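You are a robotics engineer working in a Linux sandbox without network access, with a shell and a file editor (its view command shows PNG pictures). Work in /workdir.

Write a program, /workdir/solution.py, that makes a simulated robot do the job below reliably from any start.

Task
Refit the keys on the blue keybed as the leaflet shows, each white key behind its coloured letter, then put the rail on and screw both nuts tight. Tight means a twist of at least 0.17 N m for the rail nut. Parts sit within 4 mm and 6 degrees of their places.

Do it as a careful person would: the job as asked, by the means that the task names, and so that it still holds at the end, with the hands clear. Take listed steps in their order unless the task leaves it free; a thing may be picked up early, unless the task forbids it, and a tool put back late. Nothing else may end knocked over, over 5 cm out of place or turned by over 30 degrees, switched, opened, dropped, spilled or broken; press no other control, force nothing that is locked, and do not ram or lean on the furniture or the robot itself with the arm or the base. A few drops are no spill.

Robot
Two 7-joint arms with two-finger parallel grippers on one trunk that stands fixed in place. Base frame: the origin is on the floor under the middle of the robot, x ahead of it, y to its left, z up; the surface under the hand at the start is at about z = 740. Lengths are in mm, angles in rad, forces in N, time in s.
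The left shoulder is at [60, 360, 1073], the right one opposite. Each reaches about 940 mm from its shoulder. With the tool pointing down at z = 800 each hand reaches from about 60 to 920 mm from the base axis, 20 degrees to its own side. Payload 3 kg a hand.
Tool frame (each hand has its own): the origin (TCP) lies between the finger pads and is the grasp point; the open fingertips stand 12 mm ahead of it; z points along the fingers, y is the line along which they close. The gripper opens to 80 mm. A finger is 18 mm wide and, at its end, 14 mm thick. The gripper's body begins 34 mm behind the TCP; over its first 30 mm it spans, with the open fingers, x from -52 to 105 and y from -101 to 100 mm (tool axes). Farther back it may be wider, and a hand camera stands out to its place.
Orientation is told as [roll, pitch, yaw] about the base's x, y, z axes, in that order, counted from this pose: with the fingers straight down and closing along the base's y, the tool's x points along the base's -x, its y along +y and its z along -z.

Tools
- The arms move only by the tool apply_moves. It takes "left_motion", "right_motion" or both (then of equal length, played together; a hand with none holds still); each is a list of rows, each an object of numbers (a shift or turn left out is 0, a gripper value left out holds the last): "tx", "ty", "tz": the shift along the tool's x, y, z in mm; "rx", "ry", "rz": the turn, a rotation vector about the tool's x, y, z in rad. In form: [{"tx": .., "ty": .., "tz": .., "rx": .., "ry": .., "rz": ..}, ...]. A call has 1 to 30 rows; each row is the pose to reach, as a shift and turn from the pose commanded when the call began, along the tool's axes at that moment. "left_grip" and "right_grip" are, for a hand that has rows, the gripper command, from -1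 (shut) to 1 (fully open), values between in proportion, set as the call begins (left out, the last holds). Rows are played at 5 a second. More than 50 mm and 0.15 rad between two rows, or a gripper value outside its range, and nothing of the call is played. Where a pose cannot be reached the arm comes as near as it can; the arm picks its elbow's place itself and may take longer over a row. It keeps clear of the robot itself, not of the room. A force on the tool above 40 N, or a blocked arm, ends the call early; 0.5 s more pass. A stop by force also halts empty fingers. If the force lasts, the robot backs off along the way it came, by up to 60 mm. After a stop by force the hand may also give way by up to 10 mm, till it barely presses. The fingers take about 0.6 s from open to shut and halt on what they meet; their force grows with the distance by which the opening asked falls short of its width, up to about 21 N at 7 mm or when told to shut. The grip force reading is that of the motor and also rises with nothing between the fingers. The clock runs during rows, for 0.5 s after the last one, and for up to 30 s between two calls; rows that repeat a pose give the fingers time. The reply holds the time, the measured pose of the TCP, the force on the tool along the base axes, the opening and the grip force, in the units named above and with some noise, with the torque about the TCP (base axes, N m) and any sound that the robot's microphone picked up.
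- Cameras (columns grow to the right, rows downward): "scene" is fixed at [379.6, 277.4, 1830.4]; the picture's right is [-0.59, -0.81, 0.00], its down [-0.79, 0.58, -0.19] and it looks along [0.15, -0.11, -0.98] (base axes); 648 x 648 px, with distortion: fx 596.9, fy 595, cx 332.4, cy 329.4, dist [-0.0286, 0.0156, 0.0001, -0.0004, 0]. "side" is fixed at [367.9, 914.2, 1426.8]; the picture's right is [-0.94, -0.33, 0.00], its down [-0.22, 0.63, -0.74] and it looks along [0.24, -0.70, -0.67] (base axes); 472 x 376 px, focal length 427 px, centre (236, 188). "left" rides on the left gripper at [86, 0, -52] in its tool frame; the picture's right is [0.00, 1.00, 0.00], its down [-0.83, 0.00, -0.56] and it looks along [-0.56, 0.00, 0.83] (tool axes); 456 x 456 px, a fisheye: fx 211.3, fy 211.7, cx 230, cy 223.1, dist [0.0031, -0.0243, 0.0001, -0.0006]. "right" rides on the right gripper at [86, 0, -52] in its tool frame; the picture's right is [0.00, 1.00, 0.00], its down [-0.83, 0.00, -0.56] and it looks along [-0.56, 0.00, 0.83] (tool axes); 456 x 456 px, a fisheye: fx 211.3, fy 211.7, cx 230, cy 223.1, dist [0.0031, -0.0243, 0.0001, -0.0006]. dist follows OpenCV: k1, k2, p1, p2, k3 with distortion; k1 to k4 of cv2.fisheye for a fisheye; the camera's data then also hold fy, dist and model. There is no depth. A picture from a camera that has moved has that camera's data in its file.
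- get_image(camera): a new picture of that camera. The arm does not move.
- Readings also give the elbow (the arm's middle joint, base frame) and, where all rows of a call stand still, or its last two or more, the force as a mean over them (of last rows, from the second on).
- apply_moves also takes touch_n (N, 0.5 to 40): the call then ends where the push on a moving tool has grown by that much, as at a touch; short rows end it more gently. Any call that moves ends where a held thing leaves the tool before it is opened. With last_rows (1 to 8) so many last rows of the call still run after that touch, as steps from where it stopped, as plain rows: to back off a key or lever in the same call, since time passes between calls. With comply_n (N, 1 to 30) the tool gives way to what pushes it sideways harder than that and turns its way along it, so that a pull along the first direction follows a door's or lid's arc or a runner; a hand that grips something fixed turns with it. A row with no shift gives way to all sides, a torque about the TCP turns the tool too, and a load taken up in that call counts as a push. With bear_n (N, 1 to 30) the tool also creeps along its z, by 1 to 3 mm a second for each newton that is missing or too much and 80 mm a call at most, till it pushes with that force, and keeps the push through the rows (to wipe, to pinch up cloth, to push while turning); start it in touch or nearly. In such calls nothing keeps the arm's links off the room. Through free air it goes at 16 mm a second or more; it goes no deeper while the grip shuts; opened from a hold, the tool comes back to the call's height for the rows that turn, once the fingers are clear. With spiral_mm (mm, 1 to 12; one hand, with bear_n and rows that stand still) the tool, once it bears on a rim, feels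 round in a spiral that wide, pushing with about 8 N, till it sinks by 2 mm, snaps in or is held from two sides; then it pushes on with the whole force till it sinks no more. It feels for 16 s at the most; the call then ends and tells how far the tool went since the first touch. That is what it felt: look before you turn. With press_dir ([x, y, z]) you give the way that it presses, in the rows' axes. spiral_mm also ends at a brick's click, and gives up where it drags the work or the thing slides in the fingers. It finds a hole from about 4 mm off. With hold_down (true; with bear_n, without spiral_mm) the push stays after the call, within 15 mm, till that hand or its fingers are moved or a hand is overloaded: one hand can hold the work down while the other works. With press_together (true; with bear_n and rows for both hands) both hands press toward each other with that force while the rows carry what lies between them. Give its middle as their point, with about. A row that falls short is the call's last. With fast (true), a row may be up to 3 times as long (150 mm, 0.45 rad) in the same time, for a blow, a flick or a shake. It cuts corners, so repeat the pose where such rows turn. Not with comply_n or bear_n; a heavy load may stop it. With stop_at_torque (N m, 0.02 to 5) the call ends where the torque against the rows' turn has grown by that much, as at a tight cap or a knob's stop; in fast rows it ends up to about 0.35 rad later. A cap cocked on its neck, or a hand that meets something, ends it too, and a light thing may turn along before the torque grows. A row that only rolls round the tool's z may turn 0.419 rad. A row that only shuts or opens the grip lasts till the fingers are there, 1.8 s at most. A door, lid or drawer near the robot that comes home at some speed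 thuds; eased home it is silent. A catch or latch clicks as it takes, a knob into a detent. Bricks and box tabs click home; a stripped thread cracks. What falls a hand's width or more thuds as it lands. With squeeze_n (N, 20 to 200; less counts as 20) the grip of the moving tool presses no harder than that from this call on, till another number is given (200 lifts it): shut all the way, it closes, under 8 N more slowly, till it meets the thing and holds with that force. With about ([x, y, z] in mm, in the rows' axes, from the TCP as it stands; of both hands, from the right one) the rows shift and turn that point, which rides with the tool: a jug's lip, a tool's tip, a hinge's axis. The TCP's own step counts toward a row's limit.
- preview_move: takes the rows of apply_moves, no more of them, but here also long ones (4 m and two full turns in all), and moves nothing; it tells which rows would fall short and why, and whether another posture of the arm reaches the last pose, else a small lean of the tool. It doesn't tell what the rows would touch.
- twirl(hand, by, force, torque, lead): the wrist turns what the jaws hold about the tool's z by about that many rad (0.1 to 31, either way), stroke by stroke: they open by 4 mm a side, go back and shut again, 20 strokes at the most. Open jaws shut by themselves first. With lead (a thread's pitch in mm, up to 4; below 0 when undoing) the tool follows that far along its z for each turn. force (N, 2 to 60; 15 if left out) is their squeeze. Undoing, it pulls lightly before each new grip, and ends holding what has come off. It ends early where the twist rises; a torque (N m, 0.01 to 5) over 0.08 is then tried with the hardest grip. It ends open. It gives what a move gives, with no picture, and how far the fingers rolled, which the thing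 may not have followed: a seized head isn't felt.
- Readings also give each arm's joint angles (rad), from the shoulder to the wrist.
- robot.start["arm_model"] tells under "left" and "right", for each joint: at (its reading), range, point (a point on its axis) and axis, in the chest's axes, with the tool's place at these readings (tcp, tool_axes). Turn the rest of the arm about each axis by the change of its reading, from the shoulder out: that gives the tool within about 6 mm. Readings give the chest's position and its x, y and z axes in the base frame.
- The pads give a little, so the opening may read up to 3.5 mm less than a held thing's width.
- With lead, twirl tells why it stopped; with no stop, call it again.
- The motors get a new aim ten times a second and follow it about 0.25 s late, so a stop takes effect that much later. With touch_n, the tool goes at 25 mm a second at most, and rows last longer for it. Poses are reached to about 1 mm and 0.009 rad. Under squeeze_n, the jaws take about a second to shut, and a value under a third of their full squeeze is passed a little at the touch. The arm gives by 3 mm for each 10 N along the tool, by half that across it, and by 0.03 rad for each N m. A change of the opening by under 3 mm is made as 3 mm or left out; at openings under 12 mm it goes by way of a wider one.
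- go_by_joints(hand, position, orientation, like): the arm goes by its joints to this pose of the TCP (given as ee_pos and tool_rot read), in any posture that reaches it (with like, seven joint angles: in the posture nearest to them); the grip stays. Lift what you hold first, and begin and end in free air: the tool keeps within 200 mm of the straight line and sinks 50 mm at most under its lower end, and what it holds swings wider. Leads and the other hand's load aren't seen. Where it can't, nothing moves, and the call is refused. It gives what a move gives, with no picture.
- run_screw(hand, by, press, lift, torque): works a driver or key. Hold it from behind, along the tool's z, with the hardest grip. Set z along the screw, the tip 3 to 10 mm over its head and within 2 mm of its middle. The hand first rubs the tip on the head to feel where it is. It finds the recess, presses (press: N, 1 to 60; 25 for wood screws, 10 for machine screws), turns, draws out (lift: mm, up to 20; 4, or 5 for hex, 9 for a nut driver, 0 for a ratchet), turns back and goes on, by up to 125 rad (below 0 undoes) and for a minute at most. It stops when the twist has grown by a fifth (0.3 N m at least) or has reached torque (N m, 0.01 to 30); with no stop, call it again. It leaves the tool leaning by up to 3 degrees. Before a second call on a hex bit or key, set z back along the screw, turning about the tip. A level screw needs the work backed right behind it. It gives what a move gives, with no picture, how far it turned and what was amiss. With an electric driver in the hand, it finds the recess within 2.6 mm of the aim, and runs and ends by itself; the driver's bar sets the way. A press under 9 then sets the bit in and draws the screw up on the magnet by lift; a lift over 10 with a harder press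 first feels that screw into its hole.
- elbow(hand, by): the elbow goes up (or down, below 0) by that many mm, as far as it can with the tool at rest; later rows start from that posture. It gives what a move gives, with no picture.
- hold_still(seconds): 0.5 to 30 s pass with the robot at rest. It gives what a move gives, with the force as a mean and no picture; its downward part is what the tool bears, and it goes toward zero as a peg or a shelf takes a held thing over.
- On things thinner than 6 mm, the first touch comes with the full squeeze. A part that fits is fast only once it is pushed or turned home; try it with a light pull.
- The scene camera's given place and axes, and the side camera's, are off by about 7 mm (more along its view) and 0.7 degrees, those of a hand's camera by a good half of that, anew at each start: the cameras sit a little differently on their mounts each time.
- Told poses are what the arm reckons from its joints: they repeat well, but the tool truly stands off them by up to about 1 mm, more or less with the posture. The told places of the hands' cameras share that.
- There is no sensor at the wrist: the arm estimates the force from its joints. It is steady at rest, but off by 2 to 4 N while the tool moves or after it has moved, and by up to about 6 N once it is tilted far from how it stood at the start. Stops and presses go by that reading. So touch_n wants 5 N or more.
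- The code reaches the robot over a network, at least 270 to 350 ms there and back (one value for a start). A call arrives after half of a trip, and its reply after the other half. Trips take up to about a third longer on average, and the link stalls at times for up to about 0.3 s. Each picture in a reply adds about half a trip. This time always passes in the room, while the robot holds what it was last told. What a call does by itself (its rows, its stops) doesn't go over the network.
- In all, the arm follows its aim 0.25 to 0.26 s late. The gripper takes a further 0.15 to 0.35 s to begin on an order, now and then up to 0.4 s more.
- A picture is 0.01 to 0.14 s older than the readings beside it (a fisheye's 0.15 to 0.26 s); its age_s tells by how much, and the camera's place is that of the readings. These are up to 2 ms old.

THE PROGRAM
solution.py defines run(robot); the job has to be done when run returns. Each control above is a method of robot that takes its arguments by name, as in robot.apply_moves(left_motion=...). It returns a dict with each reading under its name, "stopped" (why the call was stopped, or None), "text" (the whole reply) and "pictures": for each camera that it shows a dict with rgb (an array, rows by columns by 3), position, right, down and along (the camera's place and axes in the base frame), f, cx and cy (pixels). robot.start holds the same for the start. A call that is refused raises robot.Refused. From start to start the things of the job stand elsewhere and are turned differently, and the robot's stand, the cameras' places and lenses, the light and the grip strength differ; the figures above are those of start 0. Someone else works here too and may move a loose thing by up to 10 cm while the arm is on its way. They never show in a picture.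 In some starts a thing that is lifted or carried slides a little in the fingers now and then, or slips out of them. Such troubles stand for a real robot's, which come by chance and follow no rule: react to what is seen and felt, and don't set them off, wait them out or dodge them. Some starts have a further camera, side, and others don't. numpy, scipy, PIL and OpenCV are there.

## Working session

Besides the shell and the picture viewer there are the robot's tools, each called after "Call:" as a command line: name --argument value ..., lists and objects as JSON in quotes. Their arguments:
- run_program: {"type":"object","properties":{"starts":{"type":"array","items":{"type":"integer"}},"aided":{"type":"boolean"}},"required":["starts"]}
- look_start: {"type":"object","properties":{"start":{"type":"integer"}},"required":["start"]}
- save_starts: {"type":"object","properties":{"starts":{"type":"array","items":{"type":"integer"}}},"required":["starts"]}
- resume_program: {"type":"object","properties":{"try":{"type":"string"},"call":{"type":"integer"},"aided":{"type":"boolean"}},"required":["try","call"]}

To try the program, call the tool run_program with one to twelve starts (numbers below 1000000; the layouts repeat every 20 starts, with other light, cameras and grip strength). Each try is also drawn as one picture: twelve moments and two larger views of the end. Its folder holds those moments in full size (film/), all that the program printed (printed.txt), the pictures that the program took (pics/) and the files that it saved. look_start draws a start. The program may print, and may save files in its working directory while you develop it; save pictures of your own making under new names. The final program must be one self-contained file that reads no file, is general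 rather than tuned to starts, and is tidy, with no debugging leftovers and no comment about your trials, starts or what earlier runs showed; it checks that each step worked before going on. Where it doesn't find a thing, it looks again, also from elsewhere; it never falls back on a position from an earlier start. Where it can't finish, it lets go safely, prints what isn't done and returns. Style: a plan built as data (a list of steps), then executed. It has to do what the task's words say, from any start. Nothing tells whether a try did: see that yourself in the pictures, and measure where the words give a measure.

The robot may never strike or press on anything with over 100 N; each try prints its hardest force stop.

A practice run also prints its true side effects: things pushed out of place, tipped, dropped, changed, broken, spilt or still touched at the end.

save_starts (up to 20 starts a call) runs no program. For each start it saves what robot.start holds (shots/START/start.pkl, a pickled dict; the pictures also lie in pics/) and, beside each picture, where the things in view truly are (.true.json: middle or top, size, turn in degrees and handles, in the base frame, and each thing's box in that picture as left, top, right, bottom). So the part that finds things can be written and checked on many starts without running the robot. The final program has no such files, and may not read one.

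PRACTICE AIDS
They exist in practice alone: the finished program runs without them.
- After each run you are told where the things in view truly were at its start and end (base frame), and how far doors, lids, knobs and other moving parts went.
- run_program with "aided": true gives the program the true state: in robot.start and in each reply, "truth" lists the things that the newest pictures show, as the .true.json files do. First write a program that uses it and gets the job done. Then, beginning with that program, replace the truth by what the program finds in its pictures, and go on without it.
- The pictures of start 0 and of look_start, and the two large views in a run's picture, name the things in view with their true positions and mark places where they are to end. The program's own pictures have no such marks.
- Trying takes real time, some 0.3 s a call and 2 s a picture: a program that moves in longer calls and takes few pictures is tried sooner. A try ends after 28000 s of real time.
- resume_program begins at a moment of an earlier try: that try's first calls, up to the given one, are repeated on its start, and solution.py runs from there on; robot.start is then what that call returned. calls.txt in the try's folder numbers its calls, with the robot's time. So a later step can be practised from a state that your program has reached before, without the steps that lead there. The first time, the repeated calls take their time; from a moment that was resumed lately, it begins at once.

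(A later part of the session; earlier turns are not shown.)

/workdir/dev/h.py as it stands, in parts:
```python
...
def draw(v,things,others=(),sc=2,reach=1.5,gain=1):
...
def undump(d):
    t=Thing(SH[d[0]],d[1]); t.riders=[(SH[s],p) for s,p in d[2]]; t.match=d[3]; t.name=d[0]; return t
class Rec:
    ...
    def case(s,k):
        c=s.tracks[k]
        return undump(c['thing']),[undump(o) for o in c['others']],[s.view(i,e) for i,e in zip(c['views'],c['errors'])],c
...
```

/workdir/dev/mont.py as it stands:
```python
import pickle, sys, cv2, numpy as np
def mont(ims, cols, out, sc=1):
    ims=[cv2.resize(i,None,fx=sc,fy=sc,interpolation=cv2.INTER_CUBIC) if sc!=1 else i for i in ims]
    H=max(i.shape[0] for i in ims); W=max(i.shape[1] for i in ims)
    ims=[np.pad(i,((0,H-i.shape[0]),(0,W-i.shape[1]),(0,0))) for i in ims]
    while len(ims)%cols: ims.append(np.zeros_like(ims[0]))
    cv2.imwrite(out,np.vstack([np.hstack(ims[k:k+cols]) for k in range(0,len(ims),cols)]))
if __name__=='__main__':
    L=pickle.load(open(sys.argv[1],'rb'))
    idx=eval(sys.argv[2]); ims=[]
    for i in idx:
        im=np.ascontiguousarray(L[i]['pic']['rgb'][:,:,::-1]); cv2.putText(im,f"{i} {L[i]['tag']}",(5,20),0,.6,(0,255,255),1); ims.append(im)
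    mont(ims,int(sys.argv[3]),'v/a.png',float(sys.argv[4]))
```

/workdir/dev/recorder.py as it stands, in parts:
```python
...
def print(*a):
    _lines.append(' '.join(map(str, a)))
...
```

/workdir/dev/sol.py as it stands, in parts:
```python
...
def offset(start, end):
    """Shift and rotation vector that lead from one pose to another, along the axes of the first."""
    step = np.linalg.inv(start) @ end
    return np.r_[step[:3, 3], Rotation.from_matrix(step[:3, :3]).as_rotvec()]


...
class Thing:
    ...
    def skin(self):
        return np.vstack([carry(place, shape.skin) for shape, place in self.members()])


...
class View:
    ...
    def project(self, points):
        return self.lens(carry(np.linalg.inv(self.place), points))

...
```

Call:
run_program --starts '[200,201,202,203,204,205,206,207,210,213,214,217]'

```text
start 200: the simulator could not run this start; take another

start 201: the program ran to its end; ended at 1531 s after 554 calls; force stops 0; side effects: none; picture: runs/023_start201/film.png
truly, at the start (base frame, mm): blue keybed middle [749.0, 195.0, 781.0], turned -95.0 degrees; red dot key middle [670.0, -77.0, 759.0], turned -90.0 degrees; black key middle [671.0, 578.0, 764.0], turned -88.0 degrees; orange dot key middle [647.0, 531.0, 759.0], turned -88.0 degrees; black key middle [696.0, -30.0, 764.0], turned -90.0 degrees; yellow dot key middle [651.0, 390.0, 759.0], turned -88.0 degrees; green dot key middle [670.0, -218.0, 759.0], turned -90.0 degrees; black key middle [675.0, 437.0, 764.0], turned -88.0 degrees; teal dot key middle [644.0, 625.0, 759.0], turned -88.0 degrees; black key middle [696.0, -171.0, 764.0], turned -90.0 degrees; blue dot key middle [670.0, 17.0, 759.0], turned -90.0 degrees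; black key middle [830.0, -44.0, 764.0], turned 0.0 degrees; purple dot key middle [670.0, -124.0, 759.0], turned -90.0 degrees; pink dot key middle [648.0, 484.0, 759.0], turned -88.0 degrees; key rail middle [807.0, 512.0, 763.0], turned -88.0 degrees; rail nut middle [830.0, -160.0, 756.0], turned -90.0 degrees
truly, at the end (base frame, mm): blue keybed middle [732.0, 196.0, 781.0], turned -101.0 degrees; red dot key middle [756.0, 275.0, 777.0], turned -101.0 degrees; black key middle [779.0, 261.0, 782.0], turned -101.0 degrees; orange dot key middle [750.0, 252.0, 777.0], turned -101.0 degrees; black key middle [766.0, 193.0, 782.0], turned -101.0 degrees; yellow dot key middle [746.0, 229.0, 777.0], turned -101.0 degrees; green dot key middle [742.0, 206.0, 777.0], turned -101.0 degrees; black key middle [775.0, 233.0, 782.0], turned -101.0 degrees; teal dot key middle [737.0, 183.0, 777.0], turned -101.0 degrees; black key middle [756.0, 140.0, 782.0], turned -101.0 degrees; blue dot key middle [732.0, 160.0, 777.0], turned -101.0 degrees; black key middle [760.0, 167.0, 782.0], turned -101.0 degrees; purple dot key middle [728.0, 137.0, 777.0], turned -101.0 degrees; pink dot key middle [723.0, 114.0, 777.0], turned -101.0 degrees; key rail middle [812.0, 180.0, 805.0], turned -101.0 degrees; rail nut middle [834.0, 285.0, 818.0], turned -146.0 degrees
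fit the white key D: the part is not between the fingers
fit the black key G sharp: the part does not go onto its pins
put the rail on: the part slipped out of the fingers
real 2573 cpu 137

start 202: the simulator could not run this start; take another

start 203: the program ran to its end; ended at 1291 s after 437 calls; force stops 0; side effects: none; picture: runs/023_start203/film.png
truly, at the start (base frame, mm): blue keybed middle [717.0, 44.0, 781.0], turned -92.0 degrees; red dot key middle [670.0, -227.0, 759.0], turned -90.0 degrees; black key middle [698.0, 427.0, 764.0], turned -90.0 degrees; orange dot key middle [672.0, 380.0, 759.0], turned -90.0 degrees; black key middle [696.0, -180.0, 764.0], turned -90.0 degrees; yellow dot key middle [671.0, 239.0, 759.0], turned -90.0 degrees; green dot key middle [670.0, -367.0, 759.0], turned -90.0 degrees; black key middle [697.0, 286.0, 764.0], turned -90.0 degrees; teal dot key middle [672.0, 474.0, 759.0], turned -90.0 degrees; black key middle [696.0, -321.0, 764.0], turned -90.0 degrees; blue dot key middle [670.0, -133.0, 759.0], turned -90.0 degrees; black key middle [830.0, -194.0, 764.0], turned 0.0 degrees; purple dot key middle [670.0, -274.0, 759.0], turned -90.0 degrees; pink dot key middle [672.0, 333.0, 759.0], turned -90.0 degrees; key rail middle [832.0, 356.0, 763.0], turned -90.0 degrees; rail nut middle [830.0, -310.0, 756.0], turned -90.0 degrees
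truly, at the end (base frame, mm): blue keybed middle [713.0, 42.0, 781.0], turned -94.0 degrees; red dot key middle [727.0, 123.0, 777.0], turned -94.0 degrees; black key middle [753.0, 112.0, 782.0], turned -94.0 degrees; orange dot key middle [725.0, 100.0, 777.0], turned -94.0 degrees; black key middle [746.0, 16.0, 782.0], turned -94.0 degrees; yellow dot key middle [724.0, 77.0, 777.0], turned -94.0 degrees; green dot key middle [722.0, 53.0, 777.0], turned -94.0 degrees; black key middle [750.0, 84.0, 782.0], turned -94.0 degrees; teal dot key middle [720.0, 30.0, 777.0], turned -94.0 degrees; black key middle [748.0, 43.0, 782.0], turned -94.0 degrees; blue dot key middle [718.0, 6.0, 777.0], turned -94.0 degrees; black key middle [744.0, -10.0, 782.0], turned -94.0 degrees; purple dot key middle [716.0, -17.0, 777.0], turned -94.0 degrees; pink dot key middle [715.0, -41.0, 777.0], turned -94.0 degrees; key rail middle [796.0, 36.0, 805.0], turned -94.0 degrees; rail nut middle [804.0, 144.0, 818.0], turned -111.0 degrees
fit the white key E: the part is not between the fingers
real 2271 cpu 126

start 204: the simulator could not run this start; take another

start 205: the simulator could not run this start; take another

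start 206: the program ran to its end; ended at 1308 s after 432 calls; force stops 0; side effects: none; picture: runs/023_start206/film.png
truly, at the start (base frame, mm): blue keybed middle [626.0, 61.0, 781.0], turned -90.0 degrees; red dot key middle [570.0, -227.0, 759.0], turned -90.0 degrees; black key middle [596.0, 420.0, 764.0], turned -90.0 degrees; orange dot key middle [570.0, 373.0, 759.0], turned -90.0 degrees; black key middle [596.0, -180.0, 764.0], turned -90.0 degrees; yellow dot key middle [570.0, 232.0, 759.0], turned -90.0 degrees; green dot key middle [570.0, -368.0, 759.0], turned -90.0 degrees; black key middle [596.0, 279.0, 764.0], turned -90.0 degrees; teal dot key middle [570.0, 467.0, 759.0], turned -90.0 degrees; black key middle [596.0, -321.0, 764.0], turned -90.0 degrees; blue dot key middle [570.0, -133.0, 759.0], turned -90.0 degrees; black key middle [730.0, -194.0, 764.0], turned 0.0 degrees; purple dot key middle [570.0, -274.0, 759.0], turned -90.0 degrees; pink dot key middle [570.0, 326.0, 759.0], turned -90.0 degrees; key rail middle [730.0, 350.0, 763.0], turned -90.0 degrees; rail nut middle [730.0, -310.0, 756.0], turned -90.0 degrees
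truly, at the end (base frame, mm): blue keybed middle [625.0, 61.0, 781.0], turned -90.0 degrees; red dot key middle [631.0, 143.0, 777.0], turned -90.0 degrees; black key middle [659.0, 134.0, 782.0], turned -90.0 degrees; orange dot key middle [631.0, 120.0, 777.0], turned -89.0 degrees; black key middle [658.0, 38.0, 782.0], turned -90.0 degrees; yellow dot key middle [632.0, 96.0, 777.0], turned -90.0 degrees; green dot key middle [632.0, 73.0, 777.0], turned -90.0 degrees; black key middle [659.0, 106.0, 782.0], turned -89.0 degrees; teal dot key middle [632.0, 50.0, 777.0], turned -89.0 degrees; black key middle [659.0, 65.0, 782.0], turned -90.0 degrees; blue dot key middle [632.0, 26.0, 777.0], turned -90.0 degrees; black key middle [660.0, 11.0, 782.0], turned -90.0 degrees; purple dot key middle [633.0, 2.0, 777.0], turned -89.0 degrees; pink dot key middle [633.0, -21.0, 777.0], turned -90.0 degrees; key rail middle [708.0, 62.0, 805.0], turned -89.0 degrees; rail nut middle [709.0, -46.0, 818.0], turned -124.0 degrees
fit the white key F: the part is not between the fingers
fit the black key G sharp: the part slipped out of the fingers
real 2377 cpu 123

start 207: the program ran to its end; ended at 1240 s after 410 calls; force stops 0; side effects: none; picture: runs/023_start207/film.png
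truly, at the start (base frame, mm): blue keybed middle [587.0, 197.0, 781.0], turned 8.0 degrees; red dot key middle [510.0, -78.0, 759.0], turned -90.0 degrees; black key middle [529.0, 568.0, 764.0], turned -90.0 degrees; orange dot key middle [503.0, 521.0, 759.0], turned -90.0 degrees; black key middle [536.0, -31.0, 764.0], turned -90.0 degrees; yellow dot key middle [504.0, 380.0, 759.0], turned -90.0 degrees; green dot key middle [509.0, -219.0, 759.0], turned -90.0 degrees; black key middle [530.0, 427.0, 764.0], turned -90.0 degrees; teal dot key middle [503.0, 615.0, 759.0], turned -90.0 degrees; black key middle [536.0, -172.0, 764.0], turned -90.0 degrees; blue dot key middle [510.0, 16.0, 759.0], turned -90.0 degrees; black key middle [670.0, -46.0, 764.0], turned 0.0 degrees; purple dot key middle [510.0, -125.0, 759.0], turned -90.0 degrees; pink dot key middle [504.0, 474.0, 759.0], turned -90.0 degrees; key rail middle [663.0, 498.0, 763.0], turned -90.0 degrees; rail nut middle [670.0, -162.0, 756.0], turned -90.0 degrees
truly, at the end (base frame, mm): blue keybed middle [586.0, 198.0, 781.0], turned 8.0 degrees; red dot key middle [503.0, 194.0, 777.0], turned 8.0 degrees; black key middle [537.0, 226.0, 782.0], turned 8.0 degrees; orange dot key middle [527.0, 197.0, 777.0], turned 8.0 degrees; black key middle [605.0, 234.0, 782.0], turned 8.0 degrees; yellow dot key middle [550.0, 201.0, 777.0], turned 8.0 degrees; green dot key middle [573.0, 204.0, 777.0], turned 8.0 degrees; black key middle [578.0, 230.0, 782.0], turned 8.0 degrees; teal dot key middle [596.0, 207.0, 777.0], turned 8.0 degrees; black key middle [631.0, 238.0, 782.0], turned 8.0 degrees; blue dot key middle [620.0, 210.0, 777.0], turned 8.0 degrees; black key middle [509.0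, 222.0, 782.0], turned 8.0 degrees; purple dot key middle [643.0, 214.0, 777.0], turned 8.0 degrees; pink dot key middle [666.0, 217.0, 777.0], turned 8.0 degrees; key rail middle [574.0, 280.0, 805.0], turned 8.0 degrees; rail nut middle [681.0, 295.0, 818.0], turned -69.0 degrees
fit the white key B: the part slipped out of the fingers
fit the white key B: the part is not between the fingers
real 2198 cpu 122

start 210: the program ran to its end; ended at 1700 s after 566 calls; force stops 0; side effects: none; picture: runs/023_start210/film.png
truly, at the start (base frame, mm): blue keybed middle [604.0, 151.0, 781.0], turned -81.0 degrees; red dot key middle [520.0, -127.0, 759.0], turned -90.0 degrees; black key middle [546.0, 520.0, 764.0], turned -90.0 degrees; orange dot key middle [520.0, 473.0, 759.0], turned -90.0 degrees; black key middle [546.0, -80.0, 764.0], turned -90.0 degrees; yellow dot key middle [520.0, 332.0, 759.0], turned -90.0 degrees; green dot key middle [520.0, -268.0, 759.0], turned -90.0 degrees; black key middle [546.0, 379.0, 764.0], turned -90.0 degrees; teal dot key middle [520.0, 567.0, 759.0], turned -90.0 degrees; black key middle [536.0, -216.0, 764.0], turned 81.0 degrees; blue dot key middle [520.0, -33.0, 759.0], turned -90.0 degrees; black key middle [680.0, -94.0, 764.0], turned 0.0 degrees; purple dot key middle [520.0, -174.0, 759.0], turned -90.0 degrees; pink dot key middle [520.0, 426.0, 759.0], turned -90.0 degrees; key rail middle [680.0, 450.0, 763.0], turned -90.0 degrees; rail nut middle [680.0, -210.0, 756.0], turned -90.0 degrees
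truly, at the end (base frame, mm): blue keybed middle [602.0, 148.0, 781.0], turned -82.0 degrees; red dot key middle [598.0, 231.0, 777.0], turned -82.0 degrees; black key middle [639.0, 130.0, 782.0], turned -82.0 degrees; orange dot key middle [601.0, 207.0, 777.0], turned -82.0 degrees; black key middle [625.0, 225.0, 782.0], turned -81.0 degrees; yellow dot key middle [604.0, 185.0, 777.0], turned -82.0 degrees; green dot key middle [608.0, 161.0, 777.0], turned -82.0 degrees; black key middle [643.0, 104.0, 782.0], turned -82.0 degrees; teal dot key middle [611.0, 138.0, 777.0], turned -82.0 degrees; black key middle [629.0, 198.0, 782.0], turned -82.0 degrees; blue dot key middle [615.0, 115.0, 777.0], turned -82.0 degrees; black key middle [635.0, 157.0, 782.0], turned -82.0 degrees; purple dot key middle [618.0, 91.0, 777.0], turned -82.0 degrees; pink dot key middle [621.0, 68.0, 777.0], turned -82.0 degrees; key rail middle [683.0, 159.0, 805.0], turned -82.0 degrees; rail nut middle [668.0, 267.0, 818.0], turned 7.0 degrees
fit the black key C sharp: the part slipped out of the fingers
fit the black key F sharp: the part slipped out of the fingers
fit the black key F sharp: the fingers did not close on the part
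fit the black key F sharp: the part cannot be taken where it lies
fit the black key F sharp: the part is not between the fingers
fit the black key F sharp: the part is not between the fingers
fit the black key G sharp: the part slipped out of the fingers
real 2826 cpu 311

start 213: the program ran to its end; ended at 1335 s after 442 calls; force stops 0; side effects: none; picture: runs/023_start213/film.png
truly, at the start (base frame, mm): blue keybed middle [738.0, 111.0, 781.0], turned -93.0 degrees; red dot key middle [672.0, -179.0, 759.0], turned -92.0 degrees; black key middle [696.0, 470.0, 764.0], turned -90.0 degrees; orange dot key middle [670.0, 423.0, 759.0], turned -90.0 degrees; black key middle [701.0, -134.0, 764.0], turned -92.0 degrees; yellow dot key middle [670.0, 282.0, 759.0], turned -90.0 degrees; green dot key middle [666.0, -320.0, 759.0], turned -92.0 degrees; black key middle [696.0, 329.0, 764.0], turned -90.0 degrees; teal dot key middle [704.0, 532.0, 759.0], turned -87.0 degrees; black key middle [694.0, -274.0, 764.0], turned -92.0 degrees; blue dot key middle [677.0, -85.0, 759.0], turned -92.0 degrees; black key middle [834.0, -154.0, 764.0], turned -2.0 degrees; purple dot key middle [670.0, -226.0, 759.0], turned -92.0 degrees; pink dot key middle [670.0, 376.0, 759.0], turned -90.0 degrees; key rail middle [830.0, 400.0, 763.0], turned -90.0 degrees; rail nut middle [829.0, -270.0, 756.0], turned -92.0 degrees
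truly, at the end (base frame, mm): blue keybed middle [709.0, 111.0, 781.0], turned -104.0 degrees; red dot key middle [736.0, 189.0, 777.0], turned -104.0 degrees; black key middle [760.0, 174.0, 782.0], turned -104.0 degrees; orange dot key middle [731.0, 167.0, 777.0], turned -104.0 degrees; black key middle [743.0, 106.0, 782.0], turned -105.0 degrees; yellow dot key middle [725.0, 144.0, 777.0], turned -104.0 degrees; green dot key middle [720.0, 121.0, 777.0], turned -104.0 degrees; black key middle [754.0, 146.0, 782.0], turned -105.0 degrees; teal dot key middle [714.0, 98.0, 777.0], turned -104.0 degrees; black key middle [736.0, 80.0, 782.0], turned -105.0 degrees; blue dot key middle [708.0, 76.0, 777.0], turned -104.0 degrees; black key middle [729.0, 54.0, 782.0], turned -104.0 degrees; purple dot key middle [702.0, 52.0, 777.0], turned -104.0 degrees; pink dot key middle [696.0, 30.0, 777.0], turned -104.0 degrees; key rail middle [788.0, 91.0, 805.0], turned -104.0 degrees; rail nut middle [816.0, 196.0, 818.0], turned -77.0 degrees

real 2268 cpu 125

start 214: the simulator could not run this start; take another

start 217: the program did not end by itself; ended at 89 s after 32 calls; force stops 0; side effects: none; picture: runs/023_start217/film.png
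truly, at the start (base frame, mm): blue keybed middle [676.0, 100.0, 781.0], turned -87.0 degrees; red dot key middle [620.0, -177.0, 759.0], turned -90.0 degrees; black key middle [646.0, 471.0, 764.0], turned -90.0 degrees; orange dot key middle [620.0, 424.0, 759.0], turned -90.0 degrees; black key middle [646.0, -130.0, 764.0], turned -90.0 degrees; yellow dot key middle [620.0, 283.0, 759.0], turned -90.0 degrees; green dot key middle [620.0, -317.0, 759.0], turned -90.0 degrees; black key middle [646.0, 330.0, 764.0], turned -90.0 degrees; teal dot key middle [620.0, 518.0, 759.0], turned -90.0 degrees; black key middle [646.0, -271.0, 764.0], turned -90.0 degrees; blue dot key middle [620.0, -83.0, 759.0], turned -90.0 degrees; black key middle [780.0, -144.0, 764.0], turned 0.0 degrees; purple dot key middle [620.0, -224.0, 759.0], turned -90.0 degrees; pink dot key middle [602.0, 372.0, 759.0], turned 82.0 degrees; key rail middle [780.0, 400.0, 763.0], turned -90.0 degrees; rail nut middle [780.0, -260.0, 756.0], turned -90.0 degrees
truly, at the end (base frame, mm): blue keybed middle [676.0, 100.0, 781.0], turned -87.0 degrees; red dot key middle [620.0, -177.0, 759.0], turned -90.0 degrees; black key middle [646.0, 471.0, 764.0], turned -90.0 degrees; orange dot key middle [620.0, 424.0, 759.0], turned -90.0 degrees; black key middle [646.0, -130.0, 764.0], turned -90.0 degrees; yellow dot key middle [620.0, 283.0, 759.0], turned -90.0 degrees; green dot key middle [620.0, -317.0, 759.0], turned -90.0 degrees; black key middle [646.0, 330.0, 764.0], turned -90.0 degrees; teal dot key middle [620.0, 518.0, 759.0], turned -90.0 degrees; black key middle [646.0, -271.0, 764.0], turned -90.0 degrees; blue dot key middle [620.0, -83.0, 759.0], turned -90.0 degrees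; black key middle [780.0, -144.0, 764.0], turned 0.0 degrees; purple dot key middle [620.0, -224.0, 759.0], turned -90.0 degrees; pink dot key middle [602.0, 372.0, 759.0], turned 82.0 degrees; key rail middle [780.0, 400.0, 763.0], turned -90.0 degrees; rail nut middle [780.0, -260.0, 756.0], turned -90.0 degrees
```

```bash
cd /workdir; ls runs | grep 023; ls -la runs/023_start217 runs/023_start217/pics | head -50; cat runs/023_start217/printed.txt | tail; tail -5 runs/023_start217/calls.txt | cut -c1-300; free -m; df -h /workdir /tmp
```

```text
023_start200
023_start201
023_start202
023_start203
023_start204
023_start205
023_start206
023_start207
023_start210
023_start213
023_start214
023_start217
runs/023_start217:
total 1308
drwxr-xr-x  4 agent agent    4096 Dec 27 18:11 .
drwxr-xr-x 83 agent agent    4096 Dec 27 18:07 ..
-rw-r--r--  1 agent agent     657 Jan  1  1970 calls.txt
drwxr-xr-x  2 agent agent    4096 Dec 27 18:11 film
-rw-r--r--  1 agent agent 1216121 Jan  1  1970 film.png
drwxr-xr-x  2 agent agent    4096 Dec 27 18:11 pics
-rw-r--r--  1 agent agent       0 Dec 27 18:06 printed.txt
-rw-r--r--  1 agent agent  100148 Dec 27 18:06 solution.py

runs/023_start217/pics:
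total 5864
drwxr-xr-x 2 agent agent   4096 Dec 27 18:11 .
drwxr-xr-x 4 agent agent   4096 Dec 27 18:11 ..
-rw-r--r-- 1 agent agent    271 Jan  1  1970 000_left.json
-rw-r--r-- 1 agent agent 298717 Jan  1  1970 000_left.png
-rw-r--r-- 1 agent agent    271 Jan  1  1970 000_right.json
-rw-r--r-- 1 agent agent 290704 Jan  1  1970 000_right.png
-rw-r--r-- 1 agent agent    274 Jan  1  1970 000_scene.json
-rw-r--r-- 1 agent agent 551302 Jan  1  1970 000_scene.png
-rw-r--r-- 1 agent agent    196 Jan  1  1970 000_side.json
-rw-r--r-- 1 agent agent 326317 Jan  1  1970 000_side.png
-rw-r--r-- 1 agent agent    274 Jan  1  1970 005_scene.json
-rw-r--r-- 1 agent agent 552389 Jan  1  1970 005_scene.png
-rw-r--r-- 1 agent agent    269 Jan  1  1970 008_right.json
-rw-r--r-- 1 agent agent 288693 Jan  1  1970 008_right.png
-rw-r--r-- 1 agent agent    273 Jan  1  1970 010_right.json
-rw-r--r-- 1 agent agent 302446 Jan  1  1970 010_right.png
-rw-r--r-- 1 agent agent    271 Jan  1  1970 013_right.json
-rw-r--r-- 1 agent agent 298174 Jan  1  1970 013_right.png
-rw-r--r-- 1 agent agent    268 Jan  1  1970 015_right.json
-rw-r--r-- 1 agent agent 302259 Jan  1  1970 015_right.png
-rw-r--r-- 1 agent agent    273 Jan  1  1970 018_right.json
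-rw-r--r-- 1 agent agent 305477 Jan  1  1970 018_right.png
-rw-r--r-- 1 agent agent    270 Jan  1  1970 020_right.json
-rw-r--r-- 1 agent agent 314715 Jan  1  1970 020_right.png
-rw-r--r-- 1 agent agent    269 Jan  1  1970 025_left.json
-rw-r--r-- 1 agent agent 281266 Jan  1  1970 025_left.png
-rw-r--r-- 1 agent agent    273 Jan  1  1970 028_left.json
-rw-r--r-- 1 agent agent 297202 Jan  1  1970 028_left.png
-rw-r--r-- 1 agent agent    270 Jan  1  1970 030_left.json
-rw-r--r-- 1 agent agent 290539 Jan  1  1970 030_left.png
-rw-r--r-- 1 agent agent    271 Jan  1  1970 033_left.json
-rw-r--r-- 1 agent agent 298797 Jan  1  1970 033_left.png
-rw-r--r-- 1 agent agent    271 Jan  1  1970 035_left.json
-rw-r--r-- 1 agent agent 298905 Jan  1  1970 035_left.png
-rw-r--r-- 1 agent agent    274 Jan  1  1970 038_left.json
-rw-r--r-- 1 agent agent 309896 Jan  1  1970 038_left.png
-rw-r--r-- 1 agent agent    271 Jan  1  1970 041_left.json
28 53.1 s get_image
29 55.7 s apply_moves
30 56.0 s get_image
31 88.2 s apply_moves
32 88.5 s get_image
               total        used        free      shared  buff/cache   available
Mem:            3984         352        3662          13         186        3632
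Swap:              0           0           0
Filesystem      Size  Used Avail Use% Mounted on
/dev/vda        252G  3.8G   78G   5% /
/dev/vda        252G  3.8G   78G   5% /
```

```bash
cd /workdir; grep -n -A75 "fit the black key F sharp 0" runs/023_start210/log.txt | grep -v "found False" | cut -c1-190 | head -90
```

```text
117:fit the black key F sharp 0 495
118-  elbow [-0.25, -0.419, -0.284, 2.634, -0.138, 0.92, -0.424] 
119-  pick right moved [-0.325  0.379 -0.325 -0.001  0.003 -0.003] match 0.86 hold [  0.   -18.   -23.5    0.     0.    -1.57] spare 131
120-  between [-0.034  0.656  0.083  0.001 -0.015 -0.004] 0.82
121-  grip 11.9 42.8
122-  STOP right [614.4  39.2 819.4] stopped in row 15 (right hand): the held thing left the tool; the commanded pose is now the measured one [-0.4, 0.1, -2.2]
123-fit the black key F sharp: the part slipped out of the fingers
124-fit the black key F sharp 1 520
125-  look again [627.202  51.534 795.243]
126-  elbow [-0.216, -0.426, -0.312, 2.628, -0.161, 0.923, -0.403] 
127-  found True black [592. -11. 757.] roll -1.77 pitch -0.09 31 0.71 1.0
139-  aside to [460.77   73.657 740.529] -0.0 quarters (3, np.float64(-0.20347699911518635)) left [  0.    57.   -23.5    0.     0.     1.57]
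140-  pick right moved [ 0.513  0.061  0.048  0.001 -0.002  0.004] match 0.65 hold [-10.41 -57.   -15.3   -1.37   1.2   -1.02] spare 209
141-  between [ 2.894  0.504  0.901 -0.    -0.214 -0.004] 0.67
142-  grip 0.0 33.6
143-  width 0.0 30.6
144-fit the black key F sharp: the fingers did not close on the part
145-fit the black key F sharp 2 600
146-  look again [591.95  -10.588 756.743]
147-  found True black [592.  -8. 756.] roll -1.8 pitch -0.06 29 0.69 1.0
156-fit the black key F sharp: the part cannot be taken where it lies
157-fit the black key F sharp 3 624
158-  look again [589.692   7.005 752.242]
159-  found True black [592.  -8. 756.] roll -1.84 pitch -0.06 13 0.72 1.0
165-  stroke left [-589.74    6.95 -770.21    0.      0.      1.45] [-40.  -5.  -0.] 2.5
166-  STOP left [589.8   7.1 773.8] stopped in row 4 (left hand): the force on the tool changed by as much as was asked; the commanded pose now lies on the row's line, as far along as the to
167-  STOP left [589.6   7.2 773.8] stopped in row 1 (left hand): the force on the tool changed by as much as was asked; the commanded pose now lies on the row's line, as far along as the to
168-  stroked [ -1.69 -38.52  -2.62  -0.    -0.    -0.  ] [3.5, -0.8, 3.8]
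169-  look again [569.891   4.482 751.976]
170-  aside to [458.51   73.077 740.493] 3.14 quarters (3, np.float64(-0.25967384952278927)) right [  0.    57.   -24.41   0.12  -0.12   1.57]
171-  pick left moved [ 0.641  0.544  0.546  0.002  0.005 -0.006] match 0.75 hold [ -9.5  -57.   -15.3   -1.21   1.21  -1.21] spare 131
172-fit the black key F sharp: the part is not between the fingers
173-fit the black key F sharp 4 752
174-  look again [555.411 -11.955 758.313]
175-  aside to [458.636  73.076 740.603] 3.14 quarters (3, np.float64(-0.24353660284586542)) right [  0.    57.   -24.41   0.12  -0.12   1.57]
176-  pick left moved [ 0.125  0.087  0.583  0.002  0.005 -0.007] match 0.67 hold [ -9.5  -57.   -15.3   -1.21   1.21  -1.21] spare 128
177-fit the black key F sharp: the part is not between the fingers
178-fit the black key F sharp 5 784
179-  look again [555.594 -12.013 758.251]
180-  aside to [458.537  73.042 740.632] 3.14 quarters (3, np.float64(-0.22189667177623273)) right [  0.    57.   -24.41   0.12  -0.12   1.57]
181-  pick left moved [ 1.015  0.011  0.524  0.002  0.004 -0.003] match 0.73 hold [ -9.5  -57.   -15.3   -1.21   1.21  -1.21] spare 127
182-  between [ 4.664 -1.372  0.061 -0.001 -0.212  0.006] 0.69
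183-  grip 30.0 43.2
184-  meet [-1.002 -1.365  1.003 -0.008 -0.047 -0.018] 0.86
185-  grip 11.8 43.1
186-  elbow [-2.812, 0.593, 2.304, 2.604, -0.51, 1.021, -0.138] 
187-  untangled left [-0.234, -0.716, 0.047, 2.724, 0.03, 1.131, -0.213]
188-  STOP right [458.5  16.3 765.1] stopped in row 4 (right hand): the force on the tool changed by as much as was asked; the commanded pose now lies on the row's line, as far along as the 
189-  STOP right [458.7  16.1 765.1] stopped in row 2 (right hand): the force on the tool changed by as much as was asked; the commanded pose now lies on the row's line, as far along as the 
190-  pick left moved [ 0.881  1.868 -0.625 -0.001  0.001  0.005] match 0.73 hold [  0.    37.   -23.5    0.     0.    -1.57] spare 277
191-  between [ 0.25   0.193  0.107  0.002 -0.009  0.003] 0.78
192-  grip 11.8 43.1
```

```bash
cd /workdir; grep -n -A45 "fit the black key G sharp 0" runs/023_start201/log.txt | grep -v "found False" | cut -c1-190 | head -60
```

```text
124:fit the black key G sharp 0 544
125-  aside to [704.691  -1.739 749.645] 1.57 quarters (0, np.float64(-0.0003111459378892395)) right [  0.   -57.   -34.1    0.11  -0.11  -1.57]
126-  pick right moved [-0.62   0.744 -0.324 -0.001 -0.002  0.003] match 0.87 hold [  0.   -57.   -34.1    0.11  -0.11  -1.57] spare 15
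127-  between [ 0.351  0.666  0.061  0.001 -0.003 -0.001] 0.73
128-  grip 10.3 32.9
129-  STOP right [762.5  -1.2 784.2] stopped in row 4 (right hand): the force on the tool changed by as much as was asked; the commanded pose now lies on the row's line, as far along as the 
130-  STOP right [763.1  -1.3 784.4] stopped in row 2 (right hand): the force on the tool changed by as much as was asked; the commanded pose now lies on the row's line, as far along as the 
131-  pick left moved [ 2.679 -0.98  -0.432 -0.001  0.001 -0.002] match 0.8 hold [  0.    37.   -23.5    0.     0.    -1.57] spare 93
132-  between [-0.001 -0.119  0.807  0.001  0.002  0.004] 0.92
133-  grip 12.0 33.1
134-  held [ 0.31   1.817 -0.715 -0.016  0.003  0.   ] 0.87 bed [ 0.304 -0.03   0.054 -0.001  0.     0.   ] 0.89
135-  held [-0.186 -0.133  0.185 -0.    -0.001  0.001] 0.85 bed [-0.178  0.028  0.006 -0.     0.001  0.   ] 0.89
136-  STOP left [794.8 160.7 808.9] stopped in row 2 (left hand): the force on the tool changed by as much as was asked; the commanded pose now lies on the row's line, as far along as the to
137-  STOP left [794.5 161.2 809. ] stopped in row 1 (left hand): the force on the tool changed by as much as was asked; the commanded pose now lies on the row's line, as far along as the to
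138-  down: rise 10.1 left [-0.6  0.3 -6.2] z 809.0 F [3.0, -0.5, 0.0]
139-  held [-0.31   0.26   1.425 -0.033 -0.006 -0.002] 0.9 bed [-0.185  0.138 -0.047 -0.001  0.    -0.001] 0.89
140-  held [ 0.299  1.235  0.028 -0.014  0.002  0.001] 0.86 bed [ 0.241 -0.377  0.155 -0.     0.     0.   ] 0.87
141-  held [-0.104  0.226 -0.137 -0.    -0.002 -0.001] 0.9 bed [ 0.208  0.275 -0.094 -0.     0.    -0.   ] 0.88
142-  STOP left [791.7 161.3 809.3] stopped in row 2 (left hand): the force on the tool changed by as much as was asked; the commanded pose now lies on the row's line, as far along as the to
143-  STOP left [791.4 161.2 809.2] stopped in row 1 (left hand): the force on the tool changed by as much as was asked; the commanded pose now lies on the row's line, as far along as the to
144-  down: rise 10.2 left [-0.6  0.3 -6.1] z 809.2 F [2.3, 0.8, 0.5]
145-  held [-0.132  0.672  1.407 -0.041 -0.     0.002] 0.83 bed [-0.318  0.03   0.171 -0.     0.     0.   ] 0.88
146-  held [-0.15  -0.306  0.144 -0.001  0.     0.   ] 0.85 bed [-0.012 -0.038 -0.134  0.    -0.     0.   ] 0.88
147-  STOP left [791.6 160.8 809.6] stopped in row 2 (left hand): the force on the tool changed by as much as was asked; the commanded pose now lies on the row's line, as far along as the to
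148-  STOP left [791.1 161.2 809. ] stopped in row 1 (left hand): the force on the tool changed by as much as was asked; the commanded pose now lies on the row's line, as far along as the to
149-  down: rise 10.8 left [-0.4  0.2 -5.5] z 809.0 F [1.0, 0.3, -0.7]
150-  held [-0.087  1.31   0.9   -0.037  0.001 -0.001] 0.81 bed [ 0.108  0.079 -0.105 -0.    -0.    -0.   ] 0.86
151-  held [ 0.179 -0.323  0.916 -0.006  0.004  0.   ] 0.76 bed [ 0.153 -0.383  0.377  0.    -0.    -0.   ] 0.88
152-  STOP left [786.4 161.7 809. ] stopped in row 2 (left hand): the force on the tool changed by as much as was asked; the commanded pose now lies on the row's line, as far along as the to
153-  STOP left [785.3 161.7 808.8] stopped in row 1 (left hand): the force on the tool changed by as much as was asked; the commanded pose now lies on the row's line, as far along as the to
154-  down: rise 11.7 left [-0.1 -0.4 -4.8] z 808.8 F [1.5, -0.6, -0.5]
155-  held [-0.199  1.334  1.584 -0.054 -0.001  0.001] 0.73 bed [-0.236  0.217 -0.2    0.    -0.     0.   ] 0.87
156-  held [ 0.041  0.107  0.61  -0.004  0.005 -0.001] 0.69 bed [ 0.082  0.048 -0.206 -0.    -0.    -0.001] 0.87
157-  STOP left [785.7 161.3 809.7] stopped in row 2 (left hand): the force on the tool changed by as much as was asked; the commanded pose now lies on the row's line, as far along as the to
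158-  STOP left [785.2 160.8 809.3] stopped in row 1 (left hand): the force on the tool changed by as much as was asked; the commanded pose now lies on the row's line, as far along as the to
159-  down: rise 12.7 left [-1.6 -0.2 -5. ] z 809.3 F [2.4, -0.9, -0.4]
160-  held [ 0. -0.  0.  0. -0.  0.] 0.53 bed [ 0.015 -0.109  0.061  0.     0.     0.001] 0.86
161-  STOP left [784.8 163.3 808.4] stopped in row 2 (left hand): the force on the tool changed by as much as was asked; the commanded pose now lies on the row's line, as far along as the to
162-  STOP left [785.1 163.3 808.4] stopped in row 1 (left hand): the force on the tool changed by as much as was asked; the commanded pose now lies on the row's line, as far along as the to
163-  down: rise 12.7 left [-1.  -0.2 -4.1] z 808.4 F [1.9, -0.5, -2.1]
164-fit the black key G sharp: the part does not go onto its pins
165-fit the black key G sharp 1 707
166-  STOP left [680.1  -1.  771.5] stopped in row 4 (left hand): the force on the tool changed by as much as was asked; the commanded pose now lies on the row's line, as far along as the to
167-  STOP left [679.9  -1.3 771.4] stopped in row 2 (left hand): the force on the tool changed by as much as was asked; the commanded pose now lies on the row's line, as far along as the to
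168-  look again [731.749 197.264 740.683]
169-  pick left moved [-0.057 -9.899  1.314  0.002  0.016  0.004] match 0.8 hold [  0.    37.   -23.5    0.     0.    -1.57] spare 92
```

```bash
cd /workdir/dev; cat cs.py vw.py; cat h.py
```

```text
# usage: cs.py run:k ... -> montage of track cases redone with the present code (crop round the thing)
from h import *
ims=[]; R={}
for a in sys.argv[1:]:
    run,k=a.split(':'); r=R.setdefault(run,None) or Rec(run); R[run]=r
    t,others,V,c=r.case(int(k))
    for v,i in zip(V,c['views']): v.camera.gain=r.log['views'][i]['gain']
    b=Bench(); b.bed=next((o for o in others if o.shape is BED),t); b.loose=[o for o in others+[t] if o.shape not in (BED,LEAFLET)]
    p0=t.place; ok=b.track(t,V,c['doubt']); print(a,c['by'],ok,round(t.match,2),offset(p0,t.place).round(2))
    im=draw(V[0],[t],others,sc=2,gain=1.5); px=V[0].project(t.skin()).clip(0,455)*2
    m=((px.min(0)+px.max(0))/2).astype(int).clip(225,912-225); im=im[m[1]-225:m[1]+225,m[0]-225:m[0]+225].copy()
    cv2.putText(im,a[-8:],(5,20),0,0.7,(0,255,255),2); ims.append(im)
n=min(3,len(ims))
while len(ims)%n: ims.append(ims[0]*0)
cv2.imwrite('/workdir/v/a.png',np.vstack([np.hstack(ims[i:i+n]) for i in range(0,len(ims),n)]))
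# usage: vw.py run i j k ... -> montage of those views
from h import *
r=Rec(sys.argv[1]); ims=[]
for a in sys.argv[2:]:
    v=r.view(int(a)); im=bright(v,1,1.3); im=cv2.resize(im,(456,456)); cv2.putText(im,a,(5,20),0,0.7,(0,255,255),2); ims.append(im)
while len(ims)%min(3,len(ims)): ims.append(ims[0]*0)
n=min(3,len(ims))
cv2.imwrite('/workdir/v/a.png',np.vstack([np.hstack(ims[i:i+n]) for i in range(0,len(ims),n)]))
import sys, pickle, time, json, glob
sys.path.insert(0,'/workdir/dev')
from sol import *
from mont import mont
np.set_printoptions(precision=3,suppress=True,linewidth=170)
R0=np.diag([-1.,1,-1,1])
def toolpose(r,h):
    T=np.eye(4); T[:3,:3]=Rotation.from_euler('xyz',r[h+'_tool_rot']).as_matrix(); T[:3,3]=r[h+'_ee_pos']; return T@R0
def load(run):
    L=pickle.load(open(f'/workdir/runs/{run}/log.pkl','rb')); cams={c:Camera() for c in ('left','right','scene')}
    V=[View(l['pic'],cams[l['cam']],*((toolpose(l['read'],l['cam']),l['read'][l['cam']+'_width']) if l['cam']!='scene' else ())) for l in L]
    return L,V,cams
SH={p:PARTS[n].shape for n,(_,p) in WHITE_NOTES.items()}; SH.update(black=BLACK,bed=BED,rail=RAIL,nut=NUT,leaflet=LEAFLET); NAME={v:k for k,v in SH.items()}
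def truth_things(tr):
    out={}
    for t in tr:
        n=t['name']; k='bed' if 'keybed' in n else 'rail' if n=='key rail' else 'nut' if 'nut' in n else n.split()[0]
        if k not in SH: continue
        th=Thing(SH[k],pose(*t['centre'][:2],t['foot_top_z'][0],0,0,np.radians(t['yaw']+(90 if k=='rail' else 0)))); th.name=k
        out[(k,tuple(t['centre']))]=th
    return list(out.values())
def draw(v,things,others=(),sc=2,reach=1.5,gain=1):
    im=cv2.resize(np.clip(255*(v.rgb[:,:,::-1]/255)**(1/gain),0,255).astype(np.uint8),None,fx=sc,fy=sc,interpolation=cv2.INTER_CUBIC)
    for t in things:
        m=v.marks(t,list(things)+list(others))
        if not len(m.points): continue
        f,s=v.find_edges(m,reach)
        for p,q,w,k in zip(m.pixels,f,s,m.scale):
            ok=w>.5 and np.linalg.norm(p-q)<k
            cv2.circle(im,tuple(np.round(((p+.5)*sc-.5)*4).astype(int)),5,(0,255,0) if ok else (0,255,255) if w>.5 else (0,0,255),-1,cv2.LINE_AA,2)
    return im
def undump(d):
    t=Thing(SH[d[0]],d[1]); t.riders=[(SH[s],p) for s,p in d[2]]; t.match=d[3]; t.name=d[0]; return t
class Rec:
    def __init__(s,run):
        s.run=run; s.log=pickle.load(open(f'/workdir/runs/{run}/rec.pkl','rb')); s.tracks=s.log['tracks']
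        s.files=[f[:-4] for f in sorted(glob.glob(f'/workdir/runs/{run}/pics/*.png'),key=lambda f:int(f.split('/')[-1].split('_')[0])) if '/000_' not in f]
        s.cams={c:Camera() for c in ('left','right','scene')}
    def view(s,i,error=None):
        m=s.log['views'][i]; f=s.files[m['n']-1]; j=json.load(open(f+'.json')); j['rgb']=cv2.imread(f+'.png')[:,:,::-1]
        name=f.split('_')[-1]
        if error is None: c=s.cams[name]
        else: c=Camera(); c.error=error; c.gain=s.gain(name)
        v=View(j,c,m['tool'],m['opening']); v.truth=m['truth']; v.name=name; v.file=f; return v
    def gain(s,name):
        if not hasattr(s,'gains'):
            s.gains={}; cams=s.cams; s.cams={c:Camera() for c in cams}; V=[s.view(i) for i in range(1,13)]
            for n in ('left','right'): s.cams[n].balance(V); s.gains[n]=s.cams[n].gain
            s.cams=cams
        return s.gains[name]
    def case(s,k):
        c=s.tracks[k]
        return undump(c['thing']),[undump(o) for o in c['others']],[s.view(i,e) for i,e in zip(c['views'],c['errors'])],c
def bright(v,sc=1,gain=1.0): return cv2.resize(np.clip(255*(v.rgb[:,:,::-1]/255)**(1/gain),0,255).astype(np.uint8),None,fx=sc,fy=sc,interpolation=cv2.INTER_CUBIC)
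```

```bash
cd /workdir/dev; python3 - <<'E'
from h import *
r=Rec('023_start201')
ks=[k for k,c in enumerate(r.tracks) if 'G sharp' in c['step'] and c['thing'][0]=='black']
for k in ks: c=r.tracks[k]; print(k,c['by'],c['views'],round(c['after'][3],2),offset(c['thing'][1],c['after'][1]).round(2))
E
```

```text
69 pick [68] 0.87 [-0.62  0.74 -0.32 -0.   -0.    0.  ]
70 pick [69] 0.73 [ 0.31  0.67  0.06  0.   -0.   -0.  ]
71 pick [70] 0.8 [ 2.68 -0.98 -0.43 -0.    0.   -0.  ]
72 pick [71] 0.92 [ 0.02 -0.12  0.81  0.    0.    0.  ]
73 see_held [72] 0.87 [ 0.31  1.82 -0.72 -0.02  0.    0.  ]
75 see_held [73] 0.85 [-0.19 -0.13  0.18 -0.   -0.    0.  ]
77 see_held [74] 0.9 [-0.31  0.26  1.43 -0.03 -0.01 -0.  ]
79 see_held [75] 0.86 [ 0.3   1.23  0.03 -0.01  0.    0.  ]
81 see_held [76] 0.9 [-0.1   0.23 -0.14 -0.   -0.   -0.  ]
83 see_held [77] 0.83 [-0.13  0.67  1.41 -0.04 -0.    0.  ]
85 see_held [78] 0.85 [-0.15 -0.31  0.14 -0.    0.    0.  ]
87 see_held [79] 0.81 [-0.09  1.31  0.9  -0.04  0.   -0.  ]
89 see_held [80] 0.76 [ 0.18 -0.32  0.92 -0.01  0.    0.  ]
91 see_held [81] 0.73 [-0.2   1.33  1.58 -0.05 -0.    0.  ]
93 see_held [82] 0.69 [ 0.04  0.11  0.61 -0.    0.   -0.  ]
95 see_held [83] 0.53 [ 0. -0.  0.  0. -0.  0.]
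98 pick [86] 0.8 [-0.06 -9.9   1.31  0.    0.02  0.  ]
99 pick [87] 0.93 [ 0.28  0.07  0.97  0.   -0.    0.  ]
100 see_held [88] 0.83 [ 0.14 -1.59  0.64  0.    0.    0.01]
```

```bash
cd /workdir/dev; cat > t41.py <<'E'
from h import *
ims=[]; r=Rec(sys.argv[1])
for k in map(int,sys.argv[2:]):
    t,others,V,c=r.case(k); t=undump(c['after'])
    im=draw(V[0],[t],others,sc=4,gain=1.7); px=V[0].project(t.skin()).clip(0,455)*4
    x=int(np.median(px[:,0])); y0=int(px[:,1].min())-60; y0=max(0,min(y0,1824-900))
    ims.append(im[y0:y0+900,x-150:x+150].copy()); cv2.putText(ims[-1],str(k),(5,20),0,0.7,(0,255,255),2)
cv2.imwrite('/workdir/v/a.png',np.hstack(ims))
E
python3 t41.py 023_start201 72 73 75 81 93
```

```text
(no output)
```

View /workdir/v/a.png

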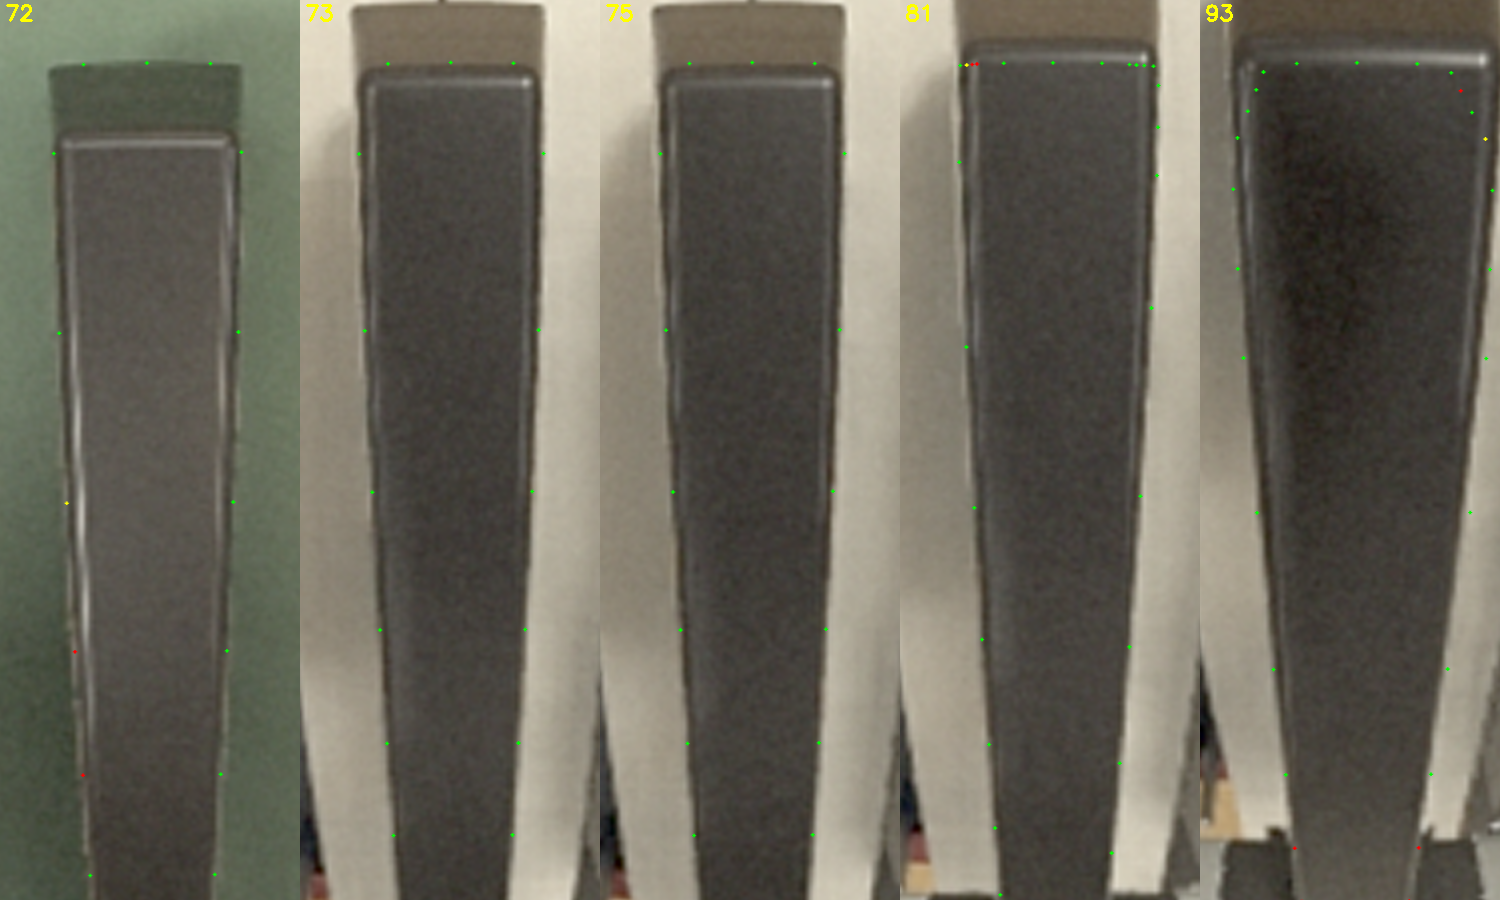

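```bash
cd /workdir/dev; python3 - <<'E'
from h import *
r=Rec('023_start210')
ks=[k for k,c in enumerate(r.tracks) if 'F sharp' in c['step'] and c['thing'][0]=='black' and c['by']=='pick']
for k in ks: c=r.tracks[k]; print(k,c['by'],c['views'],round(c['after'][3],2),c['after'][1][:3,3].round(1),r.log['views'][c['views'][0]]['tool'][:3,3].round(1),r.log['views'][c['views'][0]]['opening'])
E
python3 cs.py $(python3 - <<'E'
from h import *
r=Rec('023_start210')
print(*['023_start210:%d'%k for k,c in enumerate(r.tracks) if 'F sharp' in c['step'] and c['thing'][0]=='black' and c['by']=='pick'][2:8])
E
)
```

```text
58 pick [61] 0.86 [681.  -95.4 749.3] [ 680.7 -113.5  854.2] 79.9
59 pick [62] 0.82 [680.8 -94.7 749.4] [ 680.8 -112.6  773.4] 25.6
61 pick [69] 0.65 [592.  -10.4 757.2] [533.  -16.4 854.6] 79.7
62 pick [70] 0.67 [592.2  -9.7 757. ] [534.1 -16.6 770.2] 44.7
71 pick [87] 0.75 [555.9 -11.2 758.8] [497.3  -5.5 854.8] 79.8
72 pick [88] 0.64 [554.  -11.5 761. ] [497.2  -4.  765.9] 44.8
76 pick [95] 0.67 [555.6 -11.4 758.2] [497.7  -5.8 855.5] 79.8
77 pick [96] 0.74 [554.1 -11.7 760.7] [498.   -5.  765.6] 44.8
81 pick [103] 0.73 [555.5 -11.4 758.5] [497.8  -5.9 855.4] 79.8
82 pick [104] 0.69 [554.2 -11.9 759.9] [497.2  -5.6 766.3] 44.8
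84 pick [106] 0.73 [457.3  71.5 740.6] [458.6  36.8 855.3] 79.9
85 pick [107] 0.78 [457.   71.3 740.7] [457.5  34.3 764.1] 26.5
023_start210:61 pick True 0.65 [ 0.51  0.06  0.05  0.   -0.    0.  ]
023_start210:62 pick True 0.67 [-0.11  0.5   0.61 -0.   -0.01 -0.  ]
023_start210:71 pick True 0.75 [ 0.64  0.54  0.55  0.    0.   -0.01]
023_start210:72 pick True 0.64 [ 2.07 -1.98 -0.54  0.    0.   -0.  ]
023_start210:76 pick True 0.67 [ 0.12  0.09  0.58  0.    0.01 -0.01]
023_start210:77 pick True 0.74 [ 2.32 -1.54 -0.69  0.    0.01  0.  ]
```

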